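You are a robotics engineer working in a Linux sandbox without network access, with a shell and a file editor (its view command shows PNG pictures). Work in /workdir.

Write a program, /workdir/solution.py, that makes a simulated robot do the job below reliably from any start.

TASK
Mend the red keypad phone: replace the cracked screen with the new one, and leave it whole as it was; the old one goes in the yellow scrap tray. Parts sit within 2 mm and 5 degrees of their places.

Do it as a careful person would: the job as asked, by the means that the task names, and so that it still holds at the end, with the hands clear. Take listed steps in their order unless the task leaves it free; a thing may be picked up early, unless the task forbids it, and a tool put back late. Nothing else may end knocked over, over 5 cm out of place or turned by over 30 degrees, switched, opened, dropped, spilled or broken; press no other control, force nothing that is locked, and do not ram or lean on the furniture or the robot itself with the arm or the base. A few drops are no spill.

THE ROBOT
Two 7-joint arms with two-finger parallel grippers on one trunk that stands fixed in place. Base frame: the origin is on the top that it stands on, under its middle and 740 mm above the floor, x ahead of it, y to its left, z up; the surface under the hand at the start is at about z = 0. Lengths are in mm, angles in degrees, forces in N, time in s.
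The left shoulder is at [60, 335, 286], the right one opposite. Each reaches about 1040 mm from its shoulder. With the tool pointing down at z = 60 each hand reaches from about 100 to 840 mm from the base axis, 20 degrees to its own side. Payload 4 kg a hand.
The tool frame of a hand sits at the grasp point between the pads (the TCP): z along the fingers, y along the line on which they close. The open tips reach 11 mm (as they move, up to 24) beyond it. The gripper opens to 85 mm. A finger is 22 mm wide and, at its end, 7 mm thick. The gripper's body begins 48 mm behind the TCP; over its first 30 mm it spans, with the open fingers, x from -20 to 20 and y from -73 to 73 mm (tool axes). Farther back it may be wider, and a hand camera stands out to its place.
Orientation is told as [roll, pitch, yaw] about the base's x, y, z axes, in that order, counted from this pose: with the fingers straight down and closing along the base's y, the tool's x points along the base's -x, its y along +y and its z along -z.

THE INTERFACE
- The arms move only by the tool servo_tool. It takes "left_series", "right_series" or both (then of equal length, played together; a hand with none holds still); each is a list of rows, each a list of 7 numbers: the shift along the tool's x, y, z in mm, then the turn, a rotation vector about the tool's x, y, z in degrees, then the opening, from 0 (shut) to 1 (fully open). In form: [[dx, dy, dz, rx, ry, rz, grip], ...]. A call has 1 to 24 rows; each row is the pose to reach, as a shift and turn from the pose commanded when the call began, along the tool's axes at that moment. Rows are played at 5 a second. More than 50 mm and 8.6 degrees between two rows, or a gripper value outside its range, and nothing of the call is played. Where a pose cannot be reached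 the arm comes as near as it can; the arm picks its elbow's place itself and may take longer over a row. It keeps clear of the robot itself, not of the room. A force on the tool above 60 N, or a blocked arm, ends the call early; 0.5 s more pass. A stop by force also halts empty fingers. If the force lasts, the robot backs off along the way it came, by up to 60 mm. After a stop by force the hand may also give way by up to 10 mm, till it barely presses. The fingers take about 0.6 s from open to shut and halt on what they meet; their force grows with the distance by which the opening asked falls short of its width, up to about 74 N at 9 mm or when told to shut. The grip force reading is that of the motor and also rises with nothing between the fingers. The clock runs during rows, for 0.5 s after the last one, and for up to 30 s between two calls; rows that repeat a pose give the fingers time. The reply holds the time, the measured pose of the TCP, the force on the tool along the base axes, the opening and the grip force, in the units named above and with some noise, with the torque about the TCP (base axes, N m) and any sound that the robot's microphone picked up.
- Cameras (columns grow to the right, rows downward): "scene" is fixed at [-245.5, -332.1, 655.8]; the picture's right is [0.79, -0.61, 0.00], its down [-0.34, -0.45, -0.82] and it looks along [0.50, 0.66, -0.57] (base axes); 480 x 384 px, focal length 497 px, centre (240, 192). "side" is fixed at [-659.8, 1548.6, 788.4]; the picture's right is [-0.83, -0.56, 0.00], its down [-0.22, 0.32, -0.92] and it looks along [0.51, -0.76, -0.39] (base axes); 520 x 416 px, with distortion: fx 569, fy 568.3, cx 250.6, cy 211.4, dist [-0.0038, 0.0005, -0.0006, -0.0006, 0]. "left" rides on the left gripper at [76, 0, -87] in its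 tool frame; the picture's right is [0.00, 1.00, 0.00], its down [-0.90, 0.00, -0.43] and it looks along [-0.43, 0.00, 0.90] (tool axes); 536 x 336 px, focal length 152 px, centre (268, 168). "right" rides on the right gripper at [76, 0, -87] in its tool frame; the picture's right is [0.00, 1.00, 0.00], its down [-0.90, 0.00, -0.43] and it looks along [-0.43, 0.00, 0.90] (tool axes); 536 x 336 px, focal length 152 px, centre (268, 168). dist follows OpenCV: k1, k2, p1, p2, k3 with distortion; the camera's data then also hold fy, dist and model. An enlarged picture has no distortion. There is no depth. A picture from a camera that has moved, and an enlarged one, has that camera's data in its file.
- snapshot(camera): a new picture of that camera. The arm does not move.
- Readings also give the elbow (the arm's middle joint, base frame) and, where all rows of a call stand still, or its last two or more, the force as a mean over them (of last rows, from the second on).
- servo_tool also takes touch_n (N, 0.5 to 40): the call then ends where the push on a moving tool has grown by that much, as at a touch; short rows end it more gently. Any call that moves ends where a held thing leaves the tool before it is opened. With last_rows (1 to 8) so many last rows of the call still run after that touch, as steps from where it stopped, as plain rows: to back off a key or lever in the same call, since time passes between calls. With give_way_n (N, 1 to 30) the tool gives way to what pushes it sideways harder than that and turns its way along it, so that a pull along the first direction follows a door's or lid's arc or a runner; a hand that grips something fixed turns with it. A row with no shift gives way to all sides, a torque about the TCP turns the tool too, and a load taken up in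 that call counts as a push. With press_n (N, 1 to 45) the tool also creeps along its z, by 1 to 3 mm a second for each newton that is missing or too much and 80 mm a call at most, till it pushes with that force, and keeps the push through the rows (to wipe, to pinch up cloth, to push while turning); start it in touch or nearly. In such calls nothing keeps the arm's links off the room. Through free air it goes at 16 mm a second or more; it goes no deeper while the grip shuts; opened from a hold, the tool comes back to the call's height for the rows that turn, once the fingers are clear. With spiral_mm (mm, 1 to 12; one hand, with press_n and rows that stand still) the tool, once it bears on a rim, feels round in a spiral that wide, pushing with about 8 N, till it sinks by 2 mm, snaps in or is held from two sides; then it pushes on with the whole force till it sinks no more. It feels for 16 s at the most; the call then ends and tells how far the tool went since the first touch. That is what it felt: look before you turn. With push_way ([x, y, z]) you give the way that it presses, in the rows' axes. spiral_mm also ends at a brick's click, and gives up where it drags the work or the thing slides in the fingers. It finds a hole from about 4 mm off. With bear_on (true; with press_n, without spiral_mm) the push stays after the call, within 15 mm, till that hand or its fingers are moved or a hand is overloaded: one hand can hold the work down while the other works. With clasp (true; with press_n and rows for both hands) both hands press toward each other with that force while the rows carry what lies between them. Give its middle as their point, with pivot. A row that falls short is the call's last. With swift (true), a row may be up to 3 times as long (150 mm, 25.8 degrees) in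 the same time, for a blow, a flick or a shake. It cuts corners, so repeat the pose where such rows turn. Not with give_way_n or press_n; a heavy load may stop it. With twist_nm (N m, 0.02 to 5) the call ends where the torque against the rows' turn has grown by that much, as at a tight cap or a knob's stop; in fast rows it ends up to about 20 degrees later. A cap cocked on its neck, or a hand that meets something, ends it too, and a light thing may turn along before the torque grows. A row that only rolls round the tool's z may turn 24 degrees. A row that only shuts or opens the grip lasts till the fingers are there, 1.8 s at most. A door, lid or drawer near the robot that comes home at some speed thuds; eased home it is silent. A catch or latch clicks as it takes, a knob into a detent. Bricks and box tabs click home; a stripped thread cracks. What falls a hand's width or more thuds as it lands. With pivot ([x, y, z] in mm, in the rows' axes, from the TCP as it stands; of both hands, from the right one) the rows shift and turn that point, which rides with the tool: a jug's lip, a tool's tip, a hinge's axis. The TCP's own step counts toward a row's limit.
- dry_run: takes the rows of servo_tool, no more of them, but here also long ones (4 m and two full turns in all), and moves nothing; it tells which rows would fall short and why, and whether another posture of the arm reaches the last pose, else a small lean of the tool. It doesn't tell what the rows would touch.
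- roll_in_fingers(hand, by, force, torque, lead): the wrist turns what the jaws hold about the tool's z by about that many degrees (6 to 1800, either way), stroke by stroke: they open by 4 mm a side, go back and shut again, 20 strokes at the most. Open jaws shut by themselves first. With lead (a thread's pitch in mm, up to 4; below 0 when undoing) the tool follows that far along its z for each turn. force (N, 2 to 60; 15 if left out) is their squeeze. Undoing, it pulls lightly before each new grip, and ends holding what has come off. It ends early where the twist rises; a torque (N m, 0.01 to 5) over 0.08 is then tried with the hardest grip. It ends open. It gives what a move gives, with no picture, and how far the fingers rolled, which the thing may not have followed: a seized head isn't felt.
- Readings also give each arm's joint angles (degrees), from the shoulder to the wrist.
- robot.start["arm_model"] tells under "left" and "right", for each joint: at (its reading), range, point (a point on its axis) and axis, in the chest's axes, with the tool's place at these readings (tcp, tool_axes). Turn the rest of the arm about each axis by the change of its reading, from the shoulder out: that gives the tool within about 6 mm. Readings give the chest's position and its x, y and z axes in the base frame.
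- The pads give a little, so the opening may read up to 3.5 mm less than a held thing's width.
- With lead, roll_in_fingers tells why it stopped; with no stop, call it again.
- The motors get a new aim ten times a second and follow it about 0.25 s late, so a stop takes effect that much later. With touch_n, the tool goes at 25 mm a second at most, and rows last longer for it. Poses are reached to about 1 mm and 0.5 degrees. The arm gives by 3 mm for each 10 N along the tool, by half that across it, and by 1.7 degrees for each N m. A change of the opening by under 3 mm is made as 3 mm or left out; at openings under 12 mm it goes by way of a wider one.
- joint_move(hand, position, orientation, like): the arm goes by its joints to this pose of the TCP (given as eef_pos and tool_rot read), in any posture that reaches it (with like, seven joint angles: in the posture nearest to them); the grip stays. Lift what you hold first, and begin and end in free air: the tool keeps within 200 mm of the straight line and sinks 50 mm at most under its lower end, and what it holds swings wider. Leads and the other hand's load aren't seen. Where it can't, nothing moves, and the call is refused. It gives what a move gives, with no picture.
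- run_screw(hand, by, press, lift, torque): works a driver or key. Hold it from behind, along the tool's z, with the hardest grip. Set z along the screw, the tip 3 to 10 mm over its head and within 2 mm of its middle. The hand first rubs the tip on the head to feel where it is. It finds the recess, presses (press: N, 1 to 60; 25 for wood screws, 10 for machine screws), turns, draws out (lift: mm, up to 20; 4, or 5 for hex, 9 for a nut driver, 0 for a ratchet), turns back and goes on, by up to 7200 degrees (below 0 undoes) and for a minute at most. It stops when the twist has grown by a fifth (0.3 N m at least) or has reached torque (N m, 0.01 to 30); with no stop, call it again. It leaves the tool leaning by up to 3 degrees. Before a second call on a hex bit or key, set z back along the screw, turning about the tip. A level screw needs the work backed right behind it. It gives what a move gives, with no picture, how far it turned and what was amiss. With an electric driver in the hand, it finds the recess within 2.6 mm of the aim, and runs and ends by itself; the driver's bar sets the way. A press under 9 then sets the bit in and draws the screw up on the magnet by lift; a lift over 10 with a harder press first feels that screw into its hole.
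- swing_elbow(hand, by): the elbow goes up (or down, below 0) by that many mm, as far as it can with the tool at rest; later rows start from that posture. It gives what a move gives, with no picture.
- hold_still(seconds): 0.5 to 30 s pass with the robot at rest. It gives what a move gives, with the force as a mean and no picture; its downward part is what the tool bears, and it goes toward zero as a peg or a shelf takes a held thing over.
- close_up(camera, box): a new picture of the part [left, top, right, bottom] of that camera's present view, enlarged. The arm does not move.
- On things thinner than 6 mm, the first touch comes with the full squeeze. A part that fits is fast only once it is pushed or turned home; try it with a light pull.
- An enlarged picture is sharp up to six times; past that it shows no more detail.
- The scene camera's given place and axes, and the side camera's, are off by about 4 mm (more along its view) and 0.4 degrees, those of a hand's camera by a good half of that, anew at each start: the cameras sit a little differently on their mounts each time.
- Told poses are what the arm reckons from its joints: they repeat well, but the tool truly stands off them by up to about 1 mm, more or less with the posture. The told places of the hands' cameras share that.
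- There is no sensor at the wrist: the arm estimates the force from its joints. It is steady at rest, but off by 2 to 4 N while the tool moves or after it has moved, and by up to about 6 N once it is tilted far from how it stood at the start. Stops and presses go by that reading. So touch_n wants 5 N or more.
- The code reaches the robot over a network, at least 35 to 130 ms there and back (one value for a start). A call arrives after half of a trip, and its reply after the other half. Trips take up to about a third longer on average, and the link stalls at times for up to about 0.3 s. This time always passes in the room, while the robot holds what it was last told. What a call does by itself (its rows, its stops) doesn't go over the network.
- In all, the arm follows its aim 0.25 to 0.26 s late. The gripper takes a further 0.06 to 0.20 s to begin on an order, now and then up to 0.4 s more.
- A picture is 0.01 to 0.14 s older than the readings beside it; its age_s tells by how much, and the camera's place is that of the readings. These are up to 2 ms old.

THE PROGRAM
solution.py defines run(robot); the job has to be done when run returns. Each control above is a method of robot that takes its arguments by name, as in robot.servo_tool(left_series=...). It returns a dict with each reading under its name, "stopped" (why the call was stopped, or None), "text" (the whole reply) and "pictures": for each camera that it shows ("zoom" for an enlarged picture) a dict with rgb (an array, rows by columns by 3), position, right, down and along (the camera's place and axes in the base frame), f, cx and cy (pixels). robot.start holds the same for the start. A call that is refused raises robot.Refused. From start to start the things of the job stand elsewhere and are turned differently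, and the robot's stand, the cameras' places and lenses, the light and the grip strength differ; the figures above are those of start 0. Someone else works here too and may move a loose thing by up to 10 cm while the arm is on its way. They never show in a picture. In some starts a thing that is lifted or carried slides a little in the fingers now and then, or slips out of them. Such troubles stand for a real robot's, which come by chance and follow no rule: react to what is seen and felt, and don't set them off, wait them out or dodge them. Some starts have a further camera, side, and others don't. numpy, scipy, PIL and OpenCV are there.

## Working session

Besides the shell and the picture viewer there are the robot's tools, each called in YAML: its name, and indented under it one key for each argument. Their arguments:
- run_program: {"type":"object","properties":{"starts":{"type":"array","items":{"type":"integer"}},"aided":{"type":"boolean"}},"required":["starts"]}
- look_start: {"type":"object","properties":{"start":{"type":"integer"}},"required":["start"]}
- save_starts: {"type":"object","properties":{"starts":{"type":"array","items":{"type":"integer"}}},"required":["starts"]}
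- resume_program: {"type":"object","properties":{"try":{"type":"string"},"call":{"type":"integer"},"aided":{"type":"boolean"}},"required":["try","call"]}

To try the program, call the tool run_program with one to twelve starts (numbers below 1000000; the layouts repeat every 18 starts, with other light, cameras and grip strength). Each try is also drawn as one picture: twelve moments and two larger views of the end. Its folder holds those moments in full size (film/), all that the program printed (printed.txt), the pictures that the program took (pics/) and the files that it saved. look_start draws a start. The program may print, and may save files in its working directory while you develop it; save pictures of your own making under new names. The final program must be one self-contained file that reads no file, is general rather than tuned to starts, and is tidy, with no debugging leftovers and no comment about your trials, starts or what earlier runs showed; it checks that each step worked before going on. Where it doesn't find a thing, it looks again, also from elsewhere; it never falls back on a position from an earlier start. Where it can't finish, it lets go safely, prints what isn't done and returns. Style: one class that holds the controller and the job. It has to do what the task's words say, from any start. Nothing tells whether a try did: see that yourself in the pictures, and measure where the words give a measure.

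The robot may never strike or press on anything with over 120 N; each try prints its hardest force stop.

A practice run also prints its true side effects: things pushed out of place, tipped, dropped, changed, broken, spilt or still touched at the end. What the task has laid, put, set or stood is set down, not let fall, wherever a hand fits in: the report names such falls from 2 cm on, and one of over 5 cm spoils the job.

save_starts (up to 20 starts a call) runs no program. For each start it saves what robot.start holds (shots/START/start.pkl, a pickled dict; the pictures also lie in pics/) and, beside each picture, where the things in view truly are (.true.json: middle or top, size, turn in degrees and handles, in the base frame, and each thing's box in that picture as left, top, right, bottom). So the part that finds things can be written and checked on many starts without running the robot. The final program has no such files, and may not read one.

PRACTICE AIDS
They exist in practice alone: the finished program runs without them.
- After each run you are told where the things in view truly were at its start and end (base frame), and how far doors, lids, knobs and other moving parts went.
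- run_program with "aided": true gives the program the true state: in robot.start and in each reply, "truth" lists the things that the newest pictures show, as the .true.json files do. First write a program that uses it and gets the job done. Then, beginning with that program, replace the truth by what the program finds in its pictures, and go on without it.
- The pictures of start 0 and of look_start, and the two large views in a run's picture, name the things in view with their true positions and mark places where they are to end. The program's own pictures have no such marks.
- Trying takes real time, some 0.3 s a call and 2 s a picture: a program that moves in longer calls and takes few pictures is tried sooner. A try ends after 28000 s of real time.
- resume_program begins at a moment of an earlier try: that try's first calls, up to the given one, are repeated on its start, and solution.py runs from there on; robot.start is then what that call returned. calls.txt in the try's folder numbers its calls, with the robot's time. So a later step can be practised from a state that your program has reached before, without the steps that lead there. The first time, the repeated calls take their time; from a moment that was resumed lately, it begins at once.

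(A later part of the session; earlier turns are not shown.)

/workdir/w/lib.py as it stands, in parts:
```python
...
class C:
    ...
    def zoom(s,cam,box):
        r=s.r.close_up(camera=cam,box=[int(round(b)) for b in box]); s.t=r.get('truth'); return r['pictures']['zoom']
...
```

run_program:
  starts: [18,19,20,21,22,23,24,25,26,27,28,29]

```text
start 18: the program ran to its end; ended at 374 s after 289 calls; force stops 0; side effects: none; picture: runs/048_start18/film.png
truly, at the start (base frame, mm): new screen middle [214.0, 168.0, 13.0], turned -98.0 degrees; red faceplate middle [175.0, 340.0, 19.0], turned -90.0 degrees; inner frame middle [175.0, 340.0, 24.0], turned -90.0 degrees; red battery cover middle [175.0, 340.0, 24.0], turned -90.0 degrees; yellow scrap tray top [80.0, 155.0, 4.0], turned -90.0 degrees; keypad phone leaflet middle [441.0, 221.0, 133.0], turned -83.0 degrees; ribbed rest middle [155.0, 540.0, 6.0], turned -90.0 degrees; screen rest middle [209.0, 169.0, 6.0], turned -98.0 degrees; yellow scrap tray middle [80.0, 155.0, 13.0], turned -90.0 degrees
truly, at the end (base frame, mm): new screen middle [175.0, 366.0, 18.0], turned -90.0 degrees; red faceplate middle [175.0, 340.0, 19.0], turned -90.0 degrees; inner frame middle [175.0, 340.0, 24.0], turned -90.0 degrees; red battery cover middle [175.0, 340.0, 24.0], turned -90.0 degrees; cracked screen middle [77.0, 157.0, 6.0], turned -55.0 degrees; yellow scrap tray top [80.0, 155.0, 4.0], turned -90.0 degrees; screen rest middle [209.0, 169.0, 6.0], turned -98.0 degrees; ribbed rest middle [155.0, 540.0, 6.0], turned -90.0 degrees; keypad phone leaflet middle [441.0, 221.0, 133.0], turned -83.0 degrees; yellow scrap tray middle [80.0, 155.0, 13.0], turned -90.0 degrees
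Done: the phone is whole with its new screen, and the cracked one is in the scrap tray.
373.8 R4p F p16 p27 p14

start 19: the program ran to its end; ended at 460 s after 349 calls; force stops 0; side effects: none; picture: runs/048_start19/film.png
truly, at the start (base frame, mm): new screen middle [310.0, 284.0, 13.0], turned -96.0 degrees; red faceplate middle [175.0, 340.0, 19.0], turned -90.0 degrees; inner frame middle [175.0, 340.0, 24.0], turned -90.0 degrees; red battery cover middle [175.0, 340.0, 24.0], turned -90.0 degrees; yellow scrap tray top [80.0, 155.0, 4.0], turned -90.0 degrees; keypad phone leaflet middle [486.0, 246.0, 133.0], turned -83.0 degrees; screen rest middle [305.0, 284.0, 6.0], turned -96.0 degrees; ribbed rest middle [155.0, 540.0, 6.0], turned -90.0 degrees; yellow scrap tray middle [80.0, 155.0, 13.0], turned -90.0 degrees
truly, at the end (base frame, mm): new screen middle [175.0, 366.0, 18.0], turned -90.0 degrees; red faceplate middle [175.0, 340.0, 19.0], turned -90.0 degrees; inner frame middle [175.0, 340.0, 24.0], turned -90.0 degrees; red battery cover middle [175.0, 340.0, 24.0], turned -90.0 degrees; cracked screen middle [77.0, 158.0, 6.0], turned -55.0 degrees; yellow scrap tray top [80.0, 155.0, 4.0], turned -90.0 degrees; ribbed rest middle [156.0, 539.0, 6.0], turned -90.0 degrees; yellow scrap tray middle [80.0, 155.0, 13.0], turned -90.0 degrees; screen rest middle [305.0, 284.0, 6.0], turned -96.0 degrees; keypad phone leaflet middle [486.0, 246.0, 133.0], turned -83.0 degrees
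Done: the phone is whole with its new screen, and the cracked one is in the scrap tray.
459.7 R5p !the held thing left th F c- F !the held thing left th F c- p27 p31 p17

start 20: the program ran to its end; ended at 386 s after 304 calls; force stops 0; side effects: none; picture: runs/048_start20/film.png
truly, at the start (base frame, mm): new screen middle [213.0, 168.0, 13.0], turned -90.0 degrees; red faceplate middle [175.0, 340.0, 19.0], turned -90.0 degrees; inner frame middle [175.0, 340.0, 24.0], turned -90.0 degrees; red battery cover middle [175.0, 340.0, 24.0], turned -90.0 degrees; yellow scrap tray top [80.0, 155.0, 4.0], turned -90.0 degrees; keypad phone leaflet middle [472.0, 265.0, 133.0], turned -95.0 degrees; screen rest middle [208.0, 168.0, 6.0], turned -90.0 degrees; ribbed rest middle [155.0, 540.0, 6.0], turned -90.0 degrees; yellow scrap tray middle [80.0, 155.0, 13.0], turned -90.0 degrees
truly, at the end (base frame, mm): new screen middle [175.0, 366.0, 18.0], turned -90.0 degrees; red faceplate middle [175.0, 340.0, 19.0], turned -90.0 degrees; inner frame middle [175.0, 340.0, 24.0], turned -90.0 degrees; red battery cover middle [175.0, 340.0, 24.0], turned -90.0 degrees; cracked screen middle [76.0, 157.0, 6.0], turned -55.0 degrees; yellow scrap tray top [80.0, 155.0, 4.0], turned -90.0 degrees; screen rest middle [208.0, 168.0, 6.0], turned -90.0 degrees; ribbed rest middle [155.0, 540.0, 6.0], turned -90.0 degrees; yellow scrap tray middle [80.0, 155.0, 13.0], turned -90.0 degrees; keypad phone leaflet middle [472.0, 265.0, 133.0], turned -95.0 degrees
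Done: the phone is whole with its new screen, and the cracked one is in the scrap tray.
386.2 R4p F p28 p24 p22

start 21: the program ran to its end; ended at 406 s after 316 calls; force stops 0; side effects: none; picture: runs/048_start21/film.png
truly, at the start (base frame, mm): new screen middle [268.0, 199.0, 13.0], turned -69.0 degrees; red faceplate middle [175.0, 340.0, 19.0], turned -90.0 degrees; inner frame middle [175.0, 340.0, 24.0], turned -90.0 degrees; red battery cover middle [175.0, 340.0, 24.0], turned -90.0 degrees; yellow scrap tray top [80.0, 155.0, 4.0], turned -90.0 degrees; keypad phone leaflet middle [479.0, 214.0, 133.0], turned -93.0 degrees; screen rest middle [263.0, 197.0, 6.0], turned -69.0 degrees; ribbed rest middle [155.0, 540.0, 6.0], turned -90.0 degrees; yellow scrap tray middle [80.0, 155.0, 13.0], turned -90.0 degrees
truly, at the end (base frame, mm): new screen middle [175.0, 366.0, 18.0], turned -90.0 degrees; red faceplate middle [175.0, 340.0, 19.0], turned -90.0 degrees; inner frame middle [175.0, 340.0, 24.0], turned -90.0 degrees; red battery cover middle [175.0, 340.0, 24.0], turned -90.0 degrees; cracked screen middle [76.0, 157.0, 6.0], turned -55.0 degrees; yellow scrap tray top [78.0, 153.0, 4.0], turned -90.0 degrees; screen rest middle [263.0, 197.0, 6.0], turned -69.0 degrees; ribbed rest middle [155.0, 539.0, 6.0], turned -90.0 degrees; yellow scrap tray middle [78.0, 153.0, 13.0], turned -90.0 degrees; keypad phone leaflet middle [479.0, 214.0, 133.0], turned -93.0 degrees
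Done: the phone is whole with its new screen, and the cracked one is in the scrap tray.
405.7 R6p F p16 p37- p35 p19

start 22: the program ran to its end; ended at 371 s after 288 calls; force stops 0; side effects: none; picture: runs/048_start22/film.png
truly, at the start (base frame, mm): new screen middle [213.0, 136.0, 13.0], turned -84.0 degrees; red faceplate middle [175.0, 340.0, 19.0], turned -90.0 degrees; inner frame middle [175.0, 340.0, 24.0], turned -90.0 degrees; red battery cover middle [175.0, 340.0, 24.0], turned -90.0 degrees; keypad phone leaflet middle [453.0, 222.0, 133.0], turned -90.0 degrees; ribbed rest middle [155.0, 540.0, 6.0], turned -90.0 degrees; screen rest middle [208.0, 135.0, 6.0], turned -84.0 degrees
truly, at the end (base frame, mm): new screen middle [175.0, 366.0, 18.0], turned -90.0 degrees; red faceplate middle [175.0, 340.0, 19.0], turned -90.0 degrees; inner frame middle [175.0, 340.0, 24.0], turned -90.0 degrees; red battery cover middle [175.0, 340.0, 24.0], turned -90.0 degrees; cracked screen middle [76.0, 159.0, 6.0], turned -55.0 degrees; yellow scrap tray top [80.0, 155.0, 4.0], turned -90.0 degrees; screen rest middle [208.0, 135.0, 6.0], turned -84.0 degrees; ribbed rest middle [155.0, 540.0, 6.0], turned -90.0 degrees; keypad phone leaflet middle [453.0, 222.0, 133.0], turned -90.0 degrees; yellow scrap tray middle [80.0, 155.0, 13.0], turned -90.0 degrees
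Done: the phone is whole with its new screen, and the cracked one is in the scrap tray.
371.2 R3p F p16 p28 p16

start 23: the program ran to its end; ended at 385 s after 293 calls; force stops 0; side effects: none; picture: runs/048_start23/film.png
truly, at the start (base frame, mm): new screen middle [267.0, 202.0, 13.0], turned -111.0 degrees; red faceplate middle [175.0, 340.0, 19.0], turned -90.0 degrees; inner frame middle [175.0, 340.0, 24.0], turned -90.0 degrees; red battery cover middle [175.0, 340.0, 24.0], turned -90.0 degrees; yellow scrap tray top [80.0, 155.0, 4.0], turned -90.0 degrees; screen rest middle [262.0, 204.0, 6.0], turned -111.0 degrees; keypad phone leaflet middle [461.0, 362.0, 133.0], turned -100.0 degrees; yellow scrap tray middle [80.0, 155.0, 13.0], turned -90.0 degrees; ribbed rest middle [155.0, 540.0, 6.0], turned -90.0 degrees
truly, at the end (base frame, mm): new screen middle [175.0, 366.0, 18.0], turned -90.0 degrees; inner frame middle [175.0, 340.0, 24.0], turned -90.0 degrees; red battery cover middle [175.0, 340.0, 24.0], turned -90.0 degrees; cracked screen middle [75.0, 158.0, 6.0], turned -55.0 degrees; yellow scrap tray top [80.0, 155.0, 4.0], turned -90.0 degrees; ribbed rest middle [155.0, 540.0, 6.0], turned -90.0 degrees; screen rest middle [262.0, 204.0, 6.0], turned -111.0 degrees; yellow scrap tray middle [80.0, 155.0, 13.0], turned -90.0 degrees; keypad phone leaflet middle [461.0, 362.0, 133.0], turned -100.0 degrees
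Done: the phone is whole with its new screen, and the cracked one is in the scrap tray.
385.4 R4p F p22 p24 p19

start 24: the program ran to its end; ended at 396 s after 296 calls; force stops 0; side effects: none; picture: runs/048_start24/film.png
truly, at the start (base frame, mm): new screen middle [254.0, 165.0, 13.0], turned -61.0 degrees; red faceplate middle [175.0, 340.0, 19.0], turned -90.0 degrees; inner frame middle [175.0, 340.0, 24.0], turned -90.0 degrees; red battery cover middle [175.0, 340.0, 24.0], turned -90.0 degrees; yellow scrap tray top [80.0, 155.0, 4.0], turned -90.0 degrees; keypad phone leaflet middle [492.0, 263.0, 133.0], turned -90.0 degrees; screen rest middle [249.0, 163.0, 6.0], turned -61.0 degrees; yellow scrap tray middle [80.0, 155.0, 13.0], turned -90.0 degrees; ribbed rest middle [155.0, 540.0, 6.0], turned -90.0 degrees
truly, at the end (base frame, mm): new screen middle [175.0, 366.0, 18.0], turned -90.0 degrees; red faceplate middle [175.0, 340.0, 19.0], turned -90.0 degrees; inner frame middle [175.0, 340.0, 24.0], turned -90.0 degrees; red battery cover middle [175.0, 340.0, 24.0], turned -90.0 degrees; cracked screen middle [76.0, 157.0, 6.0], turned -55.0 degrees; yellow scrap tray top [80.0, 155.0, 4.0], turned -90.0 degrees; screen rest middle [249.0, 163.0, 6.0], turned -61.0 degrees; ribbed rest middle [155.0, 540.0, 6.0], turned -90.0 degrees; yellow scrap tray middle [80.0, 155.0, 13.0], turned -90.0 degrees; keypad phone leaflet middle [492.0, 263.0, 133.0], turned -90.0 degrees
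Done: the phone is whole with its new screen, and the cracked one is in the scrap tray.
395.9 R4p F p24 p34 p18

start 25: the program ran to its end; ended at 404 s after 320 calls; force stops 0; side effects: none; picture: runs/048_start25/film.png
truly, at the start (base frame, mm): new screen middle [282.0, 146.0, 13.0], turned -70.0 degrees; red faceplate middle [175.0, 340.0, 19.0], turned -90.0 degrees; inner frame middle [175.0, 340.0, 24.0], turned -90.0 degrees; red battery cover middle [175.0, 340.0, 24.0], turned -90.0 degrees; yellow scrap tray top [80.0, 155.0, 4.0], turned -90.0 degrees; keypad phone leaflet middle [467.0, 283.0, 133.0], turned -86.0 degrees; screen rest middle [277.0, 144.0, 6.0], turned -70.0 degrees; ribbed rest middle [155.0, 540.0, 6.0], turned -90.0 degrees
truly, at the end (base frame, mm): new screen middle [175.0, 366.0, 18.0], turned -90.0 degrees; red faceplate middle [175.0, 340.0, 19.0], turned -90.0 degrees; inner frame middle [175.0, 340.0, 24.0], turned -90.0 degrees; red battery cover middle [175.0, 340.0, 24.0], turned -90.0 degrees; cracked screen middle [76.0, 158.0, 6.0], turned -55.0 degrees; yellow scrap tray top [80.0, 155.0, 4.0], turned -90.0 degrees; screen rest middle [277.0, 144.0, 6.0], turned -70.0 degrees; ribbed rest middle [156.0, 540.0, 6.0], turned -90.0 degrees; yellow scrap tray middle [80.0, 155.0, 13.0], turned -90.0 degrees; keypad phone leaflet middle [467.0, 283.0, 133.0], turned -86.0 degrees
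Done: the phone is whole with its new screen, and the cracked one is in the scrap tray.
403.5 R4p F p24 p36- p37 p13

start 26: the program ran to its end; ended at 378 s after 296 calls; force stops 0; side effects: none; picture: runs/048_start26/film.png
truly, at the start (base frame, mm): new screen middle [224.0, 166.0, 13.0], turned -76.0 degrees; red faceplate middle [175.0, 340.0, 19.0], turned -90.0 degrees; inner frame middle [175.0, 340.0, 24.0], turned -90.0 degrees; red battery cover middle [175.0, 340.0, 24.0], turned -90.0 degrees; yellow scrap tray top [80.0, 155.0, 4.0], turned -90.0 degrees; keypad phone leaflet middle [471.0, 376.0, 133.0], turned -79.0 degrees; screen rest middle [219.0, 165.0, 6.0], turned -76.0 degrees; ribbed rest middle [155.0, 540.0, 6.0], turned -90.0 degrees; yellow scrap tray middle [80.0, 155.0, 13.0], turned -90.0 degrees
truly, at the end (base frame, mm): new screen middle [175.0, 366.0, 18.0], turned -90.0 degrees; red faceplate middle [175.0, 340.0, 19.0], turned -90.0 degrees; inner frame middle [175.0, 340.0, 24.0], turned -90.0 degrees; red battery cover middle [175.0, 340.0, 24.0], turned -90.0 degrees; cracked screen middle [76.0, 158.0, 6.0], turned -55.0 degrees; yellow scrap tray top [80.0, 155.0, 4.0], turned -90.0 degrees; screen rest middle [219.0, 165.0, 6.0], turned -76.0 degrees; ribbed rest middle [155.0, 540.0, 6.0], turned -90.0 degrees; yellow scrap tray middle [80.0, 155.0, 13.0], turned -90.0 degrees; keypad phone leaflet middle [471.0, 376.0, 133.0], turned -79.0 degrees
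Done: the phone is whole with its new screen, and the cracked one is in the scrap tray.
377.6 R4p F !the held thing left th p25 p23 p17

start 27: the program ran to its end; ended at 447 s after 341 calls; force stops 0; side effects: none; picture: runs/048_start27/film.png
truly, at the start (base frame, mm): new screen middle [238.0, 177.0, 13.0], turned -84.0 degrees; red faceplate middle [175.0, 340.0, 19.0], turned -90.0 degrees; inner frame middle [175.0, 340.0, 24.0], turned -90.0 degrees; red battery cover middle [175.0, 340.0, 24.0], turned -90.0 degrees; yellow scrap tray top [80.0, 155.0, 4.0], turned -90.0 degrees; keypad phone leaflet middle [488.0, 276.0, 133.0], turned -98.0 degrees; screen rest middle [233.0, 176.0, 6.0], turned -84.0 degrees; ribbed rest middle [155.0, 540.0, 6.0], turned -90.0 degrees; yellow scrap tray middle [80.0, 155.0, 13.0], turned -90.0 degrees
truly, at the end (base frame, mm): new screen middle [175.0, 366.0, 18.0], turned -90.0 degrees; red faceplate middle [175.0, 340.0, 19.0], turned -90.0 degrees; inner frame middle [175.0, 340.0, 24.0], turned -90.0 degrees; red battery cover middle [175.0, 340.0, 24.0], turned -90.0 degrees; cracked screen middle [74.0, 158.0, 6.0], turned -55.0 degrees; yellow scrap tray top [80.0, 155.0, 4.0], turned -90.0 degrees; screen rest middle [233.0, 176.0, 6.0], turned -84.0 degrees; ribbed rest middle [155.0, 540.0, 6.0], turned -90.0 degrees; yellow scrap tray middle [80.0, 155.0, 13.0], turned -90.0 degrees; keypad phone leaflet middle [488.0, 276.0, 133.0], turned -98.0 degrees
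Done: the phone is whole with its new screen, and the cracked one is in the scrap tray.
447.0 R4p F !the held thing left th F c- p16 p25 p10

start 28: the program ran to its end; ended at 432 s after 346 calls; force stops 0; side effects: none; picture: runs/048_start28/film.png
truly, at the start (base frame, mm): new screen middle [280.0, 300.0, 13.0], turned -78.0 degrees; red faceplate middle [175.0, 340.0, 19.0], turned -90.0 degrees; inner frame middle [175.0, 340.0, 24.0], turned -90.0 degrees; red battery cover middle [175.0, 340.0, 24.0], turned -90.0 degrees; yellow scrap tray top [80.0, 155.0, 4.0], turned -90.0 degrees; keypad phone leaflet middle [456.0, 223.0, 133.0], turned -85.0 degrees; screen rest middle [276.0, 299.0, 6.0], turned -78.0 degrees; ribbed rest middle [155.0, 540.0, 6.0], turned -90.0 degrees; yellow scrap tray middle [80.0, 155.0, 13.0], turned -90.0 degrees
truly, at the end (base frame, mm): new screen middle [175.0, 366.0, 18.0], turned -90.0 degrees; red faceplate middle [175.0, 340.0, 19.0], turned -90.0 degrees; inner frame middle [175.0, 340.0, 24.0], turned -90.0 degrees; red battery cover middle [175.0, 340.0, 24.0], turned -90.0 degrees; cracked screen middle [76.0, 158.0, 6.0], turned -55.0 degrees; yellow scrap tray top [80.0, 155.0, 4.0], turned -90.0 degrees; ribbed rest middle [155.0, 540.0, 6.0], turned -90.0 degrees; keypad phone leaflet middle [456.0, 223.0, 133.0], turned -85.0 degrees; yellow scrap tray middle [80.0, 155.0, 13.0], turned -90.0 degrees; screen rest middle [276.0, 299.0, 6.0], turned -78.0 degrees
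Done: the phone is whole with its new screen, and the cracked one is in the scrap tray.
431.6 !the held thing left th F c- R5p !the held thing left th F c- F p28 p37- p38 p12

start 29: the program ran to its end; ended at 403 s after 317 calls; force stops 0; side effects: none; picture: runs/048_start29/film.png
truly, at the start (base frame, mm): new screen middle [208.0, 155.0, 13.0], turned -71.0 degrees; red faceplate middle [175.0, 340.0, 19.0], turned -90.0 degrees; inner frame middle [175.0, 340.0, 24.0], turned -90.0 degrees; red battery cover middle [175.0, 340.0, 24.0], turned -90.0 degrees; yellow scrap tray top [80.0, 155.0, 4.0], turned -90.0 degrees; keypad phone leaflet middle [429.0, 310.0, 133.0], turned -92.0 degrees; screen rest middle [204.0, 153.0, 6.0], turned -71.0 degrees; ribbed rest middle [155.0, 540.0, 6.0], turned -90.0 degrees; yellow scrap tray middle [80.0, 155.0, 13.0], turned -90.0 degrees
truly, at the end (base frame, mm): new screen middle [175.0, 366.0, 18.0], turned -90.0 degrees; red faceplate middle [175.0, 340.0, 19.0], turned -90.0 degrees; inner frame middle [175.0, 340.0, 24.0], turned -90.0 degrees; red battery cover middle [175.0, 340.0, 24.0], turned -90.0 degrees; cracked screen middle [75.0, 158.0, 6.0], turned -55.0 degrees; yellow scrap tray top [80.0, 155.0, 4.0], turned -90.0 degrees; screen rest middle [204.0, 153.0, 6.0], turned -71.0 degrees; ribbed rest middle [155.0, 540.0, 6.0], turned -90.0 degrees; yellow scrap tray middle [80.0, 155.0, 13.0], turned -90.0 degrees; keypad phone leaflet middle [429.0, 310.0, 133.0], turned -92.0 degrees
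Done: the phone is whole with its new screen, and the cracked one is in the scrap tray.
403.2 R6p F p19 p37- p38 p27
```

View /workdir/runs/048_start28/film.png

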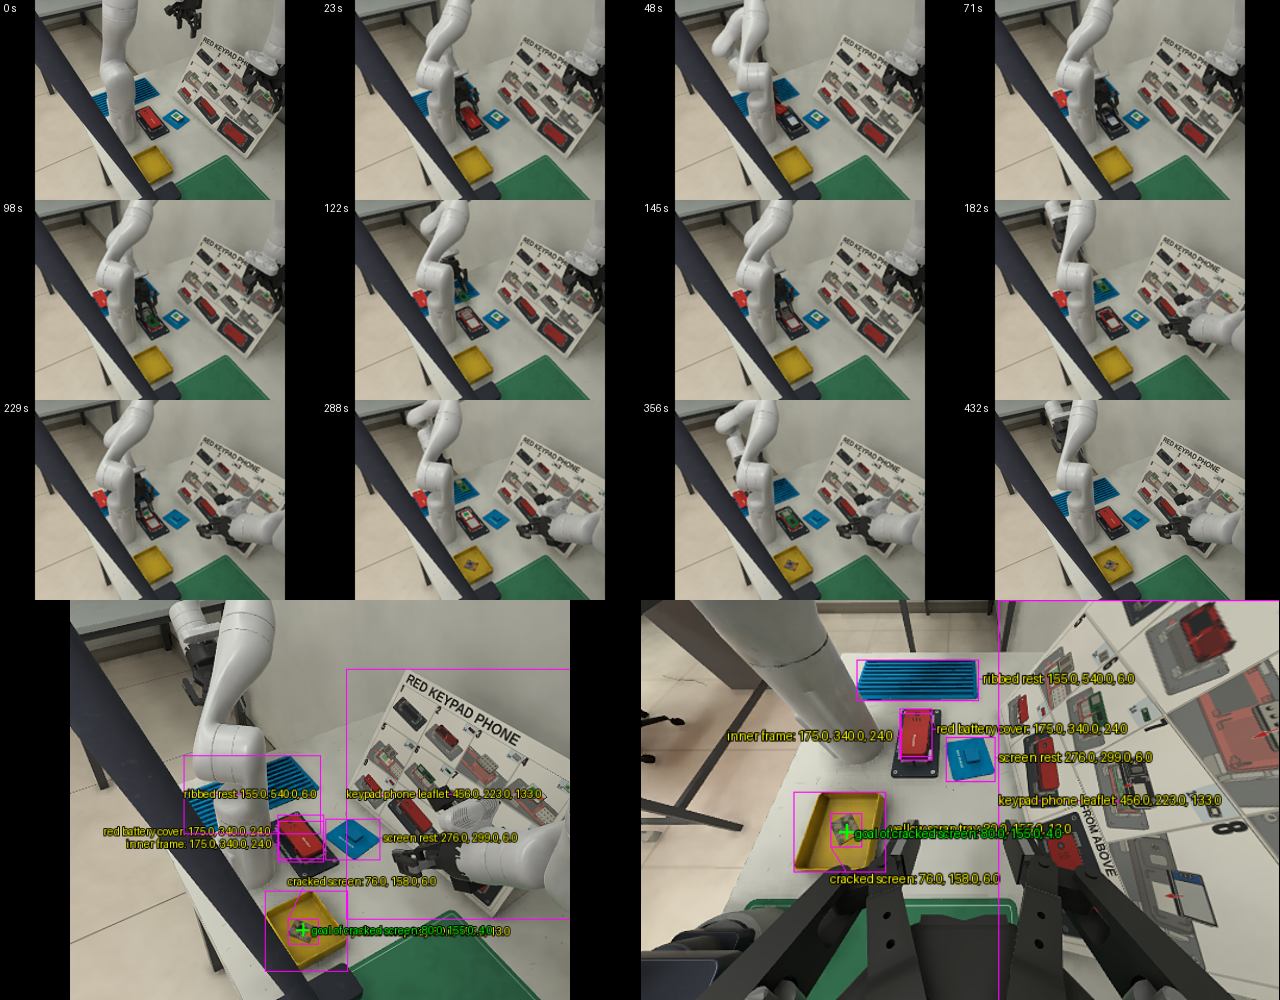

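```bash
cd /workdir; ls pics | head; ls w/*.png w/*.md w/*.txt 2>/dev/null; ls runs/00[1-3]*/pics | head -40; grep -B6 -A12 "held thing" runs/048_start26/log.txt | sed -E 's/ +/ /g' | cut -c1-190
```

```text
w/a.png
w/b.png
w/c.png
runs/002_start0/pics:
000_left.json
000_left.png
000_right.json
000_right.png
000_scene.json
000_scene.png
000_side.json
000_side.png
001_zoom.json
001_zoom.png
002_zoom.json
002_zoom.png
003_zoom.json
003_zoom.png
004_zoom.json
004_zoom.png
005_zoom.json
005_zoom.png
006_zoom.json
006_zoom.png
007_zoom.json
007_zoom.png
008_zoom.json
008_zoom.png
009_zoom.json
009_zoom.png
010_zoom.json
010_zoom.png
011_zoom.json
011_zoom.png

runs/003_start1/pics:
000_left.json
000_left.png
000_right.json
000_right.png
000_scene.json
000_scene.png
000_side.json
 244.1 > choose_grip left plate ..
 244.1 < choose_grip (0, 57)
 244.1 > reach_down left plate .. 0
 245.6 settle [-0.31 0.25 0.05] [-0.1 -0.26 0.16] 2s
 247.0 touch 5.0 False [-0.2 -0.6 -4.4] [0. 0. 0.]
 247.0 < reach_down True
 248.7 !! left stopped in row 1 (left hand): the held thing left the tool; the commanded pose is now the measured one [] [184.5 597.9 36.3] goal [184.79 597.05 33.47]
 250.4 measure #45 plate [190.46 585.86 12.52] r[ 0. 0. -1.43] free 1.00 dz -0.9 d [ 5.58 -0.29 0. ] w 44.5
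 251.3 measure #46 plate [190.67 586.05 12.52] r[ 0. -0. -1.44] free 0.99 dz -0.7 d [0.21 0.19 0. ] w 44.5
 251.3 > choose_grip left plate ..
 251.3 < choose_grip (0, 57)
 251.3 > reach_down left plate .. 0.25
 253.9 settle [-0.04 0.05 -0.15] [-0.11 -0.19 -0.03] 3s
 255.3 touch 5.5 False [ 0. 0.2 -5.1] [-0. -0. -0.1]
 255.3 < reach_down True
 257.8 measure #47 plate [190.07 584.85 20.37] r[ 0.21 0.19 -1.5 ] free 0.95 dz -2.0 d [-0.45 -1.07 -0.01] w 34.1
 257.8 < pick True
 257.8 > carry [174.61 365.79 21.33] r[0. 0. 0.02]
 262.5 < carry True
```

```bash
cd /workdir; ls runs/002_start0/pics/*zoom.png | wc -l; python3 - <<'E'
import cv2,glob,numpy as np
f=sorted(glob.glob('runs/002_start0/pics/*zoom.png'))
ims=[cv2.resize(cv2.imread(x),(400,300)) for x in f][:16]
for i,im in enumerate(ims): cv2.putText(im,f[i].split('/')[-1],(3,14),0,.5,(255,0,255))
while len(ims)%4: ims.append(np.zeros_like(ims[0]))
cv2.imwrite('w/a.png',np.vstack([np.hstack(ims[i:i+4]) for i in range(0,len(ims),4)]))
E
```

```text
11
```

View /workdir/w/a.png

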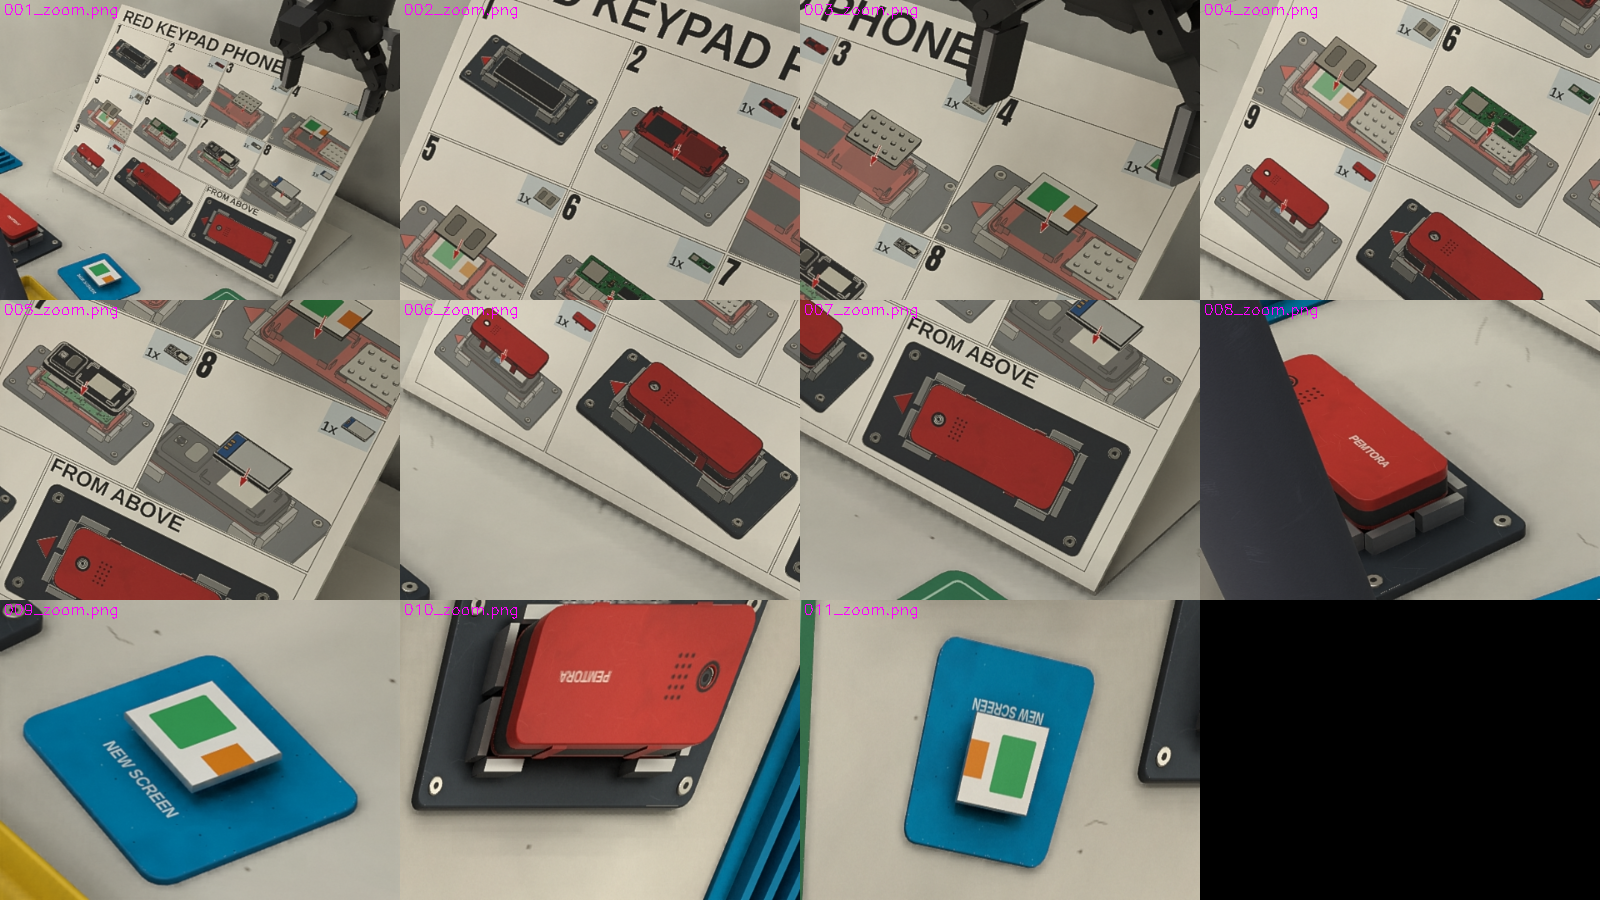

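run_program:
  starts: [30,31,32,33,34,35,36,37,38,39,40,41]

```text
start 30: the program ran to its end; ended at 378 s after 300 calls; force stops 0; side effects: none; picture: runs/049_start30/film.png
truly, at the start (base frame, mm): new screen middle [212.0, 149.0, 13.0], turned -101.0 degrees; red faceplate middle [175.0, 340.0, 19.0], turned -90.0 degrees; inner frame middle [175.0, 340.0, 24.0], turned -90.0 degrees; red battery cover middle [175.0, 340.0, 24.0], turned -90.0 degrees; yellow scrap tray top [80.0, 155.0, 4.0], turned -90.0 degrees; keypad phone leaflet middle [434.0, 350.0, 133.0], turned -84.0 degrees; screen rest middle [207.0, 150.0, 6.0], turned -101.0 degrees; ribbed rest middle [155.0, 540.0, 6.0], turned -90.0 degrees; yellow scrap tray middle [80.0, 155.0, 13.0], turned -90.0 degrees
truly, at the end (base frame, mm): new screen middle [175.0, 366.0, 18.0], turned -90.0 degrees; red faceplate middle [175.0, 340.0, 19.0], turned -90.0 degrees; inner frame middle [175.0, 340.0, 24.0], turned -90.0 degrees; red battery cover middle [175.0, 340.0, 24.0], turned -90.0 degrees; cracked screen middle [77.0, 159.0, 6.0], turned -55.0 degrees; yellow scrap tray top [80.0, 155.0, 4.0], turned -90.0 degrees; screen rest middle [207.0, 150.0, 6.0], turned -101.0 degrees; ribbed rest middle [155.0, 540.0, 6.0], turned -90.0 degrees; yellow scrap tray middle [80.0, 155.0, 13.0], turned -90.0 degrees; keypad phone leaflet middle [434.0, 350.0, 133.0], turned -84.0 degrees
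Done: the phone is whole with its new screen, and the cracked one is in the scrap tray.
378.2 R5p F p15 p30 p14

start 31: the program ran to its end; ended at 424 s after 334 calls; force stops 0; side effects: none; picture: runs/049_start31/film.png
truly, at the start (base frame, mm): new screen middle [298.0, 236.0, 13.0], turned -61.0 degrees; red faceplate middle [175.0, 340.0, 19.0], turned -90.0 degrees; inner frame middle [175.0, 340.0, 24.0], turned -90.0 degrees; red battery cover middle [175.0, 340.0, 24.0], turned -90.0 degrees; yellow scrap tray top [80.0, 155.0, 4.0], turned -90.0 degrees; keypad phone leaflet middle [495.0, 235.0, 133.0], turned -87.0 degrees; screen rest middle [293.0, 234.0, 6.0], turned -61.0 degrees; ribbed rest middle [155.0, 540.0, 6.0], turned -90.0 degrees
truly, at the end (base frame, mm): new screen middle [175.0, 366.0, 18.0], turned -90.0 degrees; red faceplate middle [175.0, 340.0, 19.0], turned -90.0 degrees; inner frame middle [175.0, 340.0, 24.0], turned -90.0 degrees; red battery cover middle [175.0, 340.0, 24.0], turned -90.0 degrees; cracked screen middle [77.0, 159.0, 6.0], turned -55.0 degrees; yellow scrap tray top [80.0, 155.0, 4.0], turned -90.0 degrees; ribbed rest middle [155.0, 540.0, 6.0], turned -90.0 degrees; screen rest middle [293.0, 234.0, 6.0], turned -61.0 degrees; yellow scrap tray middle [80.0, 155.0, 13.0], turned -90.0 degrees; keypad phone leaflet middle [495.0, 235.0, 133.0], turned -87.0 degrees
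Done: the phone is whole with its new screen, and the cracked one is in the scrap tray.
424.0 R4p F p29 p38- p35 p20

start 32: the program ran to its end; ended at 401 s after 317 calls; force stops 0; side effects: none; picture: runs/049_start32/film.png
truly, at the start (base frame, mm): new screen middle [256.0, 141.0, 13.0], turned -83.0 degrees; red faceplate middle [175.0, 340.0, 19.0], turned -90.0 degrees; inner frame middle [175.0, 340.0, 24.0], turned -90.0 degrees; red battery cover middle [175.0, 340.0, 24.0], turned -90.0 degrees; yellow scrap tray top [80.0, 155.0, 4.0], turned -90.0 degrees; keypad phone leaflet middle [448.0, 399.0, 133.0], turned -82.0 degrees; screen rest middle [251.0, 140.0, 6.0], turned -83.0 degrees; ribbed rest middle [155.0, 540.0, 6.0], turned -90.0 degrees; yellow scrap tray middle [80.0, 155.0, 13.0], turned -90.0 degrees
truly, at the end (base frame, mm): new screen middle [175.0, 366.0, 18.0], turned -90.0 degrees; red faceplate middle [175.0, 340.0, 19.0], turned -90.0 degrees; inner frame middle [175.0, 340.0, 24.0], turned -90.0 degrees; red battery cover middle [175.0, 340.0, 24.0], turned -90.0 degrees; cracked screen middle [75.0, 158.0, 6.0], turned -55.0 degrees; yellow scrap tray top [80.0, 155.0, 4.0], turned -90.0 degrees; screen rest middle [251.0, 140.0, 6.0], turned -83.0 degrees; ribbed rest middle [155.0, 540.0, 6.0], turned -90.0 degrees; yellow scrap tray middle [80.0, 155.0, 13.0], turned -90.0 degrees; keypad phone leaflet middle [448.0, 399.0, 133.0], turned -82.0 degrees
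Done: the phone is whole with its new screen, and the cracked one is in the scrap tray.
400.6 R3p !the held thing left th F c- F p11 p24 p18

start 33: the program ran to its end; ended at 362 s after 285 calls; force stops 0; side effects: none; picture: runs/049_start33/film.png
truly, at the start (base frame, mm): new screen middle [215.0, 205.0, 13.0], turned -92.0 degrees; red faceplate middle [175.0, 340.0, 19.0], turned -90.0 degrees; inner frame middle [175.0, 340.0, 24.0], turned -90.0 degrees; red battery cover middle [175.0, 340.0, 24.0], turned -90.0 degrees; yellow scrap tray top [80.0, 155.0, 4.0], turned -90.0 degrees; keypad phone leaflet middle [463.0, 235.0, 133.0], turned -84.0 degrees; screen rest middle [210.0, 205.0, 6.0], turned -92.0 degrees; ribbed rest middle [155.0, 540.0, 6.0], turned -90.0 degrees; yellow scrap tray middle [80.0, 155.0, 13.0], turned -90.0 degrees
truly, at the end (base frame, mm): new screen middle [175.0, 366.0, 18.0], turned -90.0 degrees; inner frame middle [175.0, 340.0, 24.0], turned -90.0 degrees; red battery cover middle [175.0, 340.0, 24.0], turned -90.0 degrees; cracked screen middle [76.0, 157.0, 6.0], turned -55.0 degrees; yellow scrap tray top [80.0, 155.0, 4.0], turned -90.0 degrees; ribbed rest middle [155.0, 539.0, 6.0], turned -90.0 degrees; screen rest middle [210.0, 205.0, 6.0], turned -92.0 degrees; yellow scrap tray middle [80.0, 155.0, 13.0], turned -90.0 degrees; keypad phone leaflet middle [463.0, 235.0, 133.0], turned -84.0 degrees
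Done: the phone is whole with its new screen, and the cracked one is in the scrap tray.
361.6 R4p F p16 p26 p21

start 34: the program ran to its end; ended at 389 s after 301 calls; force stops 0; side effects: none; picture: runs/049_start34/film.png
truly, at the start (base frame, mm): new screen middle [232.0, 142.0, 13.0], turned -96.0 degrees; red faceplate middle [175.0, 340.0, 19.0], turned -90.0 degrees; inner frame middle [175.0, 340.0, 24.0], turned -90.0 degrees; red battery cover middle [175.0, 340.0, 24.0], turned -90.0 degrees; yellow scrap tray top [80.0, 155.0, 4.0], turned -90.0 degrees; keypad phone leaflet middle [469.0, 278.0, 133.0], turned -97.0 degrees; screen rest middle [227.0, 143.0, 6.0], turned -96.0 degrees; ribbed rest middle [155.0, 540.0, 6.0], turned -90.0 degrees; yellow scrap tray middle [80.0, 155.0, 13.0], turned -90.0 degrees
truly, at the end (base frame, mm): new screen middle [175.0, 366.0, 18.0], turned -90.0 degrees; red faceplate middle [175.0, 340.0, 19.0], turned -90.0 degrees; inner frame middle [175.0, 340.0, 24.0], turned -90.0 degrees; red battery cover middle [175.0, 340.0, 24.0], turned -90.0 degrees; cracked screen middle [76.0, 157.0, 6.0], turned -55.0 degrees; yellow scrap tray top [80.0, 155.0, 4.0], turned -90.0 degrees; screen rest middle [227.0, 143.0, 6.0], turned -96.0 degrees; ribbed rest middle [155.0, 540.0, 6.0], turned -90.0 degrees; yellow scrap tray middle [80.0, 155.0, 13.0], turned -90.0 degrees; keypad phone leaflet middle [469.0, 278.0, 133.0], turned -97.0 degrees
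Done: the phone is whole with its new screen, and the cracked one is in the scrap tray.
389.1 R5p F p24 p30 p18

start 35: the program ran to its end; ended at 393 s after 312 calls; force stops 0; side effects: none; picture: runs/049_start35/film.png
truly, at the start (base frame, mm): new screen middle [266.0, 262.0, 13.0], turned -91.0 degrees; red faceplate middle [175.0, 340.0, 19.0], turned -90.0 degrees; inner frame middle [175.0, 340.0, 24.0], turned -90.0 degrees; red battery cover middle [175.0, 340.0, 24.0], turned -90.0 degrees; yellow scrap tray top [80.0, 155.0, 4.0], turned -90.0 degrees; keypad phone leaflet middle [423.0, 312.0, 133.0], turned -92.0 degrees; screen rest middle [261.0, 262.0, 6.0], turned -91.0 degrees; ribbed rest middle [155.0, 540.0, 6.0], turned -90.0 degrees; yellow scrap tray middle [80.0, 155.0, 13.0], turned -90.0 degrees
truly, at the end (base frame, mm): new screen middle [175.0, 366.0, 18.0], turned -90.0 degrees; red faceplate middle [175.0, 340.0, 19.0], turned -90.0 degrees; inner frame middle [175.0, 340.0, 24.0], turned -90.0 degrees; red battery cover middle [175.0, 340.0, 24.0], turned -90.0 degrees; cracked screen middle [76.0, 158.0, 6.0], turned -55.0 degrees; yellow scrap tray top [80.0, 155.0, 4.0], turned -90.0 degrees; ribbed rest middle [154.0, 539.0, 6.0], turned -90.0 degrees; screen rest middle [261.0, 262.0, 6.0], turned -91.0 degrees; yellow scrap tray middle [80.0, 155.0, 13.0], turned -90.0 degrees; keypad phone leaflet middle [423.0, 312.0, 133.0], turned -92.0 degrees
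Done: the phone is whole with its new screen, and the cracked one is in the scrap tray.
393.2 R4p F p14 p35- p36 p22

start 36: the program ran to its end; ended at 393 s after 310 calls; force stops 0; side effects: none; picture: runs/049_start36/film.png
truly, at the start (base frame, mm): new screen middle [214.0, 168.0, 13.0], turned -98.0 degrees; red faceplate middle [175.0, 340.0, 19.0], turned -90.0 degrees; inner frame middle [175.0, 340.0, 24.0], turned -90.0 degrees; red battery cover middle [175.0, 340.0, 24.0], turned -90.0 degrees; yellow scrap tray top [80.0, 155.0, 4.0], turned -90.0 degrees; keypad phone leaflet middle [441.0, 221.0, 133.0], turned -83.0 degrees; screen rest middle [209.0, 169.0, 6.0], turned -98.0 degrees
truly, at the end (base frame, mm): new screen middle [175.0, 366.0, 18.0], turned -90.0 degrees; red faceplate middle [175.0, 340.0, 19.0], turned -90.0 degrees; inner frame middle [175.0, 340.0, 24.0], turned -90.0 degrees; red battery cover middle [175.0, 340.0, 24.0], turned -90.0 degrees; cracked screen middle [75.0, 158.0, 6.0], turned -55.0 degrees; yellow scrap tray top [80.0, 155.0, 4.0], turned -90.0 degrees; screen rest middle [209.0, 169.0, 6.0], turned -98.0 degrees; ribbed rest middle [155.0, 540.0, 6.0], turned -90.0 degrees; keypad phone leaflet middle [441.0, 221.0, 133.0], turned -83.0 degrees; yellow scrap tray middle [80.0, 155.0, 13.0], turned -90.0 degrees
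Done: the phone is whole with its new screen, and the cracked one is in the scrap tray.
393.3 R3p F p13 p25 p11

start 37: the program ran to its end; ended at 413 s after 317 calls; force stops 0; side effects: none; picture: runs/049_start37/film.png
truly, at the start (base frame, mm): new screen middle [310.0, 284.0, 13.0], turned -96.0 degrees; red faceplate middle [175.0, 340.0, 19.0], turned -90.0 degrees; inner frame middle [175.0, 340.0, 24.0], turned -90.0 degrees; red battery cover middle [175.0, 340.0, 24.0], turned -90.0 degrees; yellow scrap tray top [80.0, 155.0, 4.0], turned -90.0 degrees; keypad phone leaflet middle [486.0, 246.0, 133.0], turned -83.0 degrees; screen rest middle [305.0, 284.0, 6.0], turned -96.0 degrees; ribbed rest middle [155.0, 540.0, 6.0], turned -90.0 degrees; yellow scrap tray middle [80.0, 155.0, 13.0], turned -90.0 degrees
truly, at the end (base frame, mm): new screen middle [175.0, 366.0, 18.0], turned -90.0 degrees; red faceplate middle [175.0, 340.0, 19.0], turned -90.0 degrees; inner frame middle [175.0, 340.0, 24.0], turned -90.0 degrees; red battery cover middle [175.0, 340.0, 24.0], turned -90.0 degrees; cracked screen middle [75.0, 157.0, 6.0], turned -55.0 degrees; yellow scrap tray top [80.0, 155.0, 4.0], turned -90.0 degrees; ribbed rest middle [154.0, 539.0, 6.0], turned -90.0 degrees; yellow scrap tray middle [80.0, 155.0, 13.0], turned -90.0 degrees; screen rest middle [305.0, 284.0, 6.0], turned -96.0 degrees; keypad phone leaflet middle [486.0, 246.0, 133.0], turned -83.0 degrees
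Done: the phone is whole with its new screen, and the cracked one is in the scrap tray.
413.2 R3p F !the held thing left th F c- p16 p25 p17

start 38: the program ran to its end; ended at 417 s after 343 calls; force stops 0; side effects: none; picture: runs/049_start38/film.png
truly, at the start (base frame, mm): new screen middle [213.0, 168.0, 13.0], turned -90.0 degrees; red faceplate middle [175.0, 340.0, 19.0], turned -90.0 degrees; inner frame middle [175.0, 340.0, 24.0], turned -90.0 degrees; red battery cover middle [175.0, 340.0, 24.0], turned -90.0 degrees; yellow scrap tray top [80.0, 155.0, 4.0], turned -90.0 degrees; keypad phone leaflet middle [472.0, 265.0, 133.0], turned -95.0 degrees; screen rest middle [208.0, 168.0, 6.0], turned -90.0 degrees; ribbed rest middle [155.0, 540.0, 6.0], turned -90.0 degrees; yellow scrap tray middle [80.0, 155.0, 13.0], turned -90.0 degrees
truly, at the end (base frame, mm): new screen middle [175.0, 366.0, 18.0], turned -90.0 degrees; red faceplate middle [175.0, 340.0, 19.0], turned -90.0 degrees; inner frame middle [175.0, 340.0, 24.0], turned -90.0 degrees; red battery cover middle [175.0, 340.0, 24.0], turned -90.0 degrees; cracked screen middle [74.0, 158.0, 6.0], turned -55.0 degrees; yellow scrap tray top [80.0, 155.0, 4.0], turned -90.0 degrees; screen rest middle [208.0, 168.0, 6.0], turned -90.0 degrees; ribbed rest middle [154.0, 540.0, 6.0], turned -90.0 degrees; yellow scrap tray middle [80.0, 155.0, 13.0], turned -90.0 degrees; keypad phone leaflet middle [472.0, 265.0, 133.0], turned -95.0 degrees
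Done: the phone is whole with its new screen, and the cracked one is in the scrap tray.
417.4 R3p F !the held thing left th i- !the held thing left th F c- p9 p28 p18

start 39: the program ran to its end; ended at 416 s after 314 calls; force stops 0; side effects: none; picture: runs/049_start39/film.png
truly, at the start (base frame, mm): new screen middle [268.0, 199.0, 13.0], turned -69.0 degrees; red faceplate middle [175.0, 340.0, 19.0], turned -90.0 degrees; inner frame middle [175.0, 340.0, 24.0], turned -90.0 degrees; red battery cover middle [175.0, 340.0, 24.0], turned -90.0 degrees; yellow scrap tray top [80.0, 155.0, 4.0], turned -90.0 degrees; keypad phone leaflet middle [479.0, 214.0, 133.0], turned -93.0 degrees; screen rest middle [263.0, 197.0, 6.0], turned -69.0 degrees; ribbed rest middle [155.0, 540.0, 6.0], turned -90.0 degrees; yellow scrap tray middle [80.0, 155.0, 13.0], turned -90.0 degrees
truly, at the end (base frame, mm): new screen middle [175.0, 366.0, 18.0], turned -90.0 degrees; red faceplate middle [175.0, 340.0, 19.0], turned -90.0 degrees; inner frame middle [175.0, 340.0, 24.0], turned -90.0 degrees; red battery cover middle [175.0, 340.0, 24.0], turned -90.0 degrees; cracked screen middle [75.0, 159.0, 6.0], turned -55.0 degrees; yellow scrap tray top [80.0, 155.0, 4.0], turned -90.0 degrees; screen rest middle [263.0, 197.0, 6.0], turned -69.0 degrees; ribbed rest middle [155.0, 540.0, 6.0], turned -90.0 degrees; yellow scrap tray middle [80.0, 155.0, 13.0], turned -90.0 degrees; keypad phone leaflet middle [479.0, 214.0, 133.0], turned -93.0 degrees
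Done: the phone is whole with its new screen, and the cracked one is in the scrap tray.
416.2 R5p F p12 p34 p19

start 40: the program ran to its end; ended at 384 s after 310 calls; force stops 0; side effects: none; picture: runs/049_start40/film.png
truly, at the start (base frame, mm): new screen middle [213.0, 136.0, 13.0], turned -84.0 degrees; inner frame middle [175.0, 340.0, 24.0], turned -90.0 degrees; red battery cover middle [175.0, 340.0, 24.0], turned -90.0 degrees; yellow scrap tray top [80.0, 155.0, 4.0], turned -90.0 degrees; keypad phone leaflet middle [453.0, 222.0, 133.0], turned -90.0 degrees; screen rest middle [208.0, 135.0, 6.0], turned -84.0 degrees; yellow scrap tray middle [80.0, 155.0, 13.0], turned -90.0 degrees; ribbed rest middle [155.0, 540.0, 6.0], turned -90.0 degrees
truly, at the end (base frame, mm): new screen middle [175.0, 366.0, 18.0], turned -90.0 degrees; inner frame middle [175.0, 340.0, 24.0], turned -89.0 degrees; red battery cover middle [175.0, 340.0, 24.0], turned -89.0 degrees; cracked screen middle [75.0, 157.0, 6.0], turned -55.0 degrees; yellow scrap tray top [80.0, 155.0, 4.0], turned -90.0 degrees; screen rest middle [208.0, 135.0, 6.0], turned -84.0 degrees; ribbed rest middle [155.0, 540.0, 6.0], turned -90.0 degrees; keypad phone leaflet middle [453.0, 222.0, 133.0], turned -90.0 degrees; yellow scrap tray middle [80.0, 155.0, 13.0], turned -90.0 degrees
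Done: the phone is whole with its new screen, and the cracked one is in the scrap tray.
384.3 R4p F p16 p34- p37 p18

start 41: the program ran to its end; ended at 382 s after 306 calls; force stops 0; side effects: none; picture: runs/049_start41/film.png
truly, at the start (base frame, mm): new screen middle [267.0, 202.0, 13.0], turned -111.0 degrees; red faceplate middle [175.0, 340.0, 19.0], turned -90.0 degrees; inner frame middle [175.0, 340.0, 24.0], turned -90.0 degrees; red battery cover middle [175.0, 340.0, 24.0], turned -90.0 degrees; keypad phone leaflet middle [461.0, 362.0, 133.0], turned -100.0 degrees; screen rest middle [262.0, 204.0, 6.0], turned -111.0 degrees; ribbed rest middle [155.0, 540.0, 6.0], turned -90.0 degrees; yellow scrap tray middle [80.0, 155.0, 13.0], turned -90.0 degrees
truly, at the end (base frame, mm): new screen middle [175.0, 366.0, 18.0], turned -90.0 degrees; red faceplate middle [175.0, 340.0, 19.0], turned -90.0 degrees; inner frame middle [175.0, 340.0, 24.0], turned -90.0 degrees; red battery cover middle [175.0, 340.0, 24.0], turned -90.0 degrees; cracked screen middle [76.0, 158.0, 6.0], turned -55.0 degrees; yellow scrap tray top [80.0, 155.0, 4.0], turned -90.0 degrees; ribbed rest middle [155.0, 540.0, 6.0], turned -90.0 degrees; screen rest middle [262.0, 204.0, 6.0], turned -111.0 degrees; yellow scrap tray middle [80.0, 155.0, 13.0], turned -90.0 degrees; keypad phone leaflet middle [461.0, 362.0, 133.0], turned -100.0 degrees
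Done: the phone is whole with its new screen, and the cracked one is in the scrap tray.
381.6 R3p F p16 p23 p18
```

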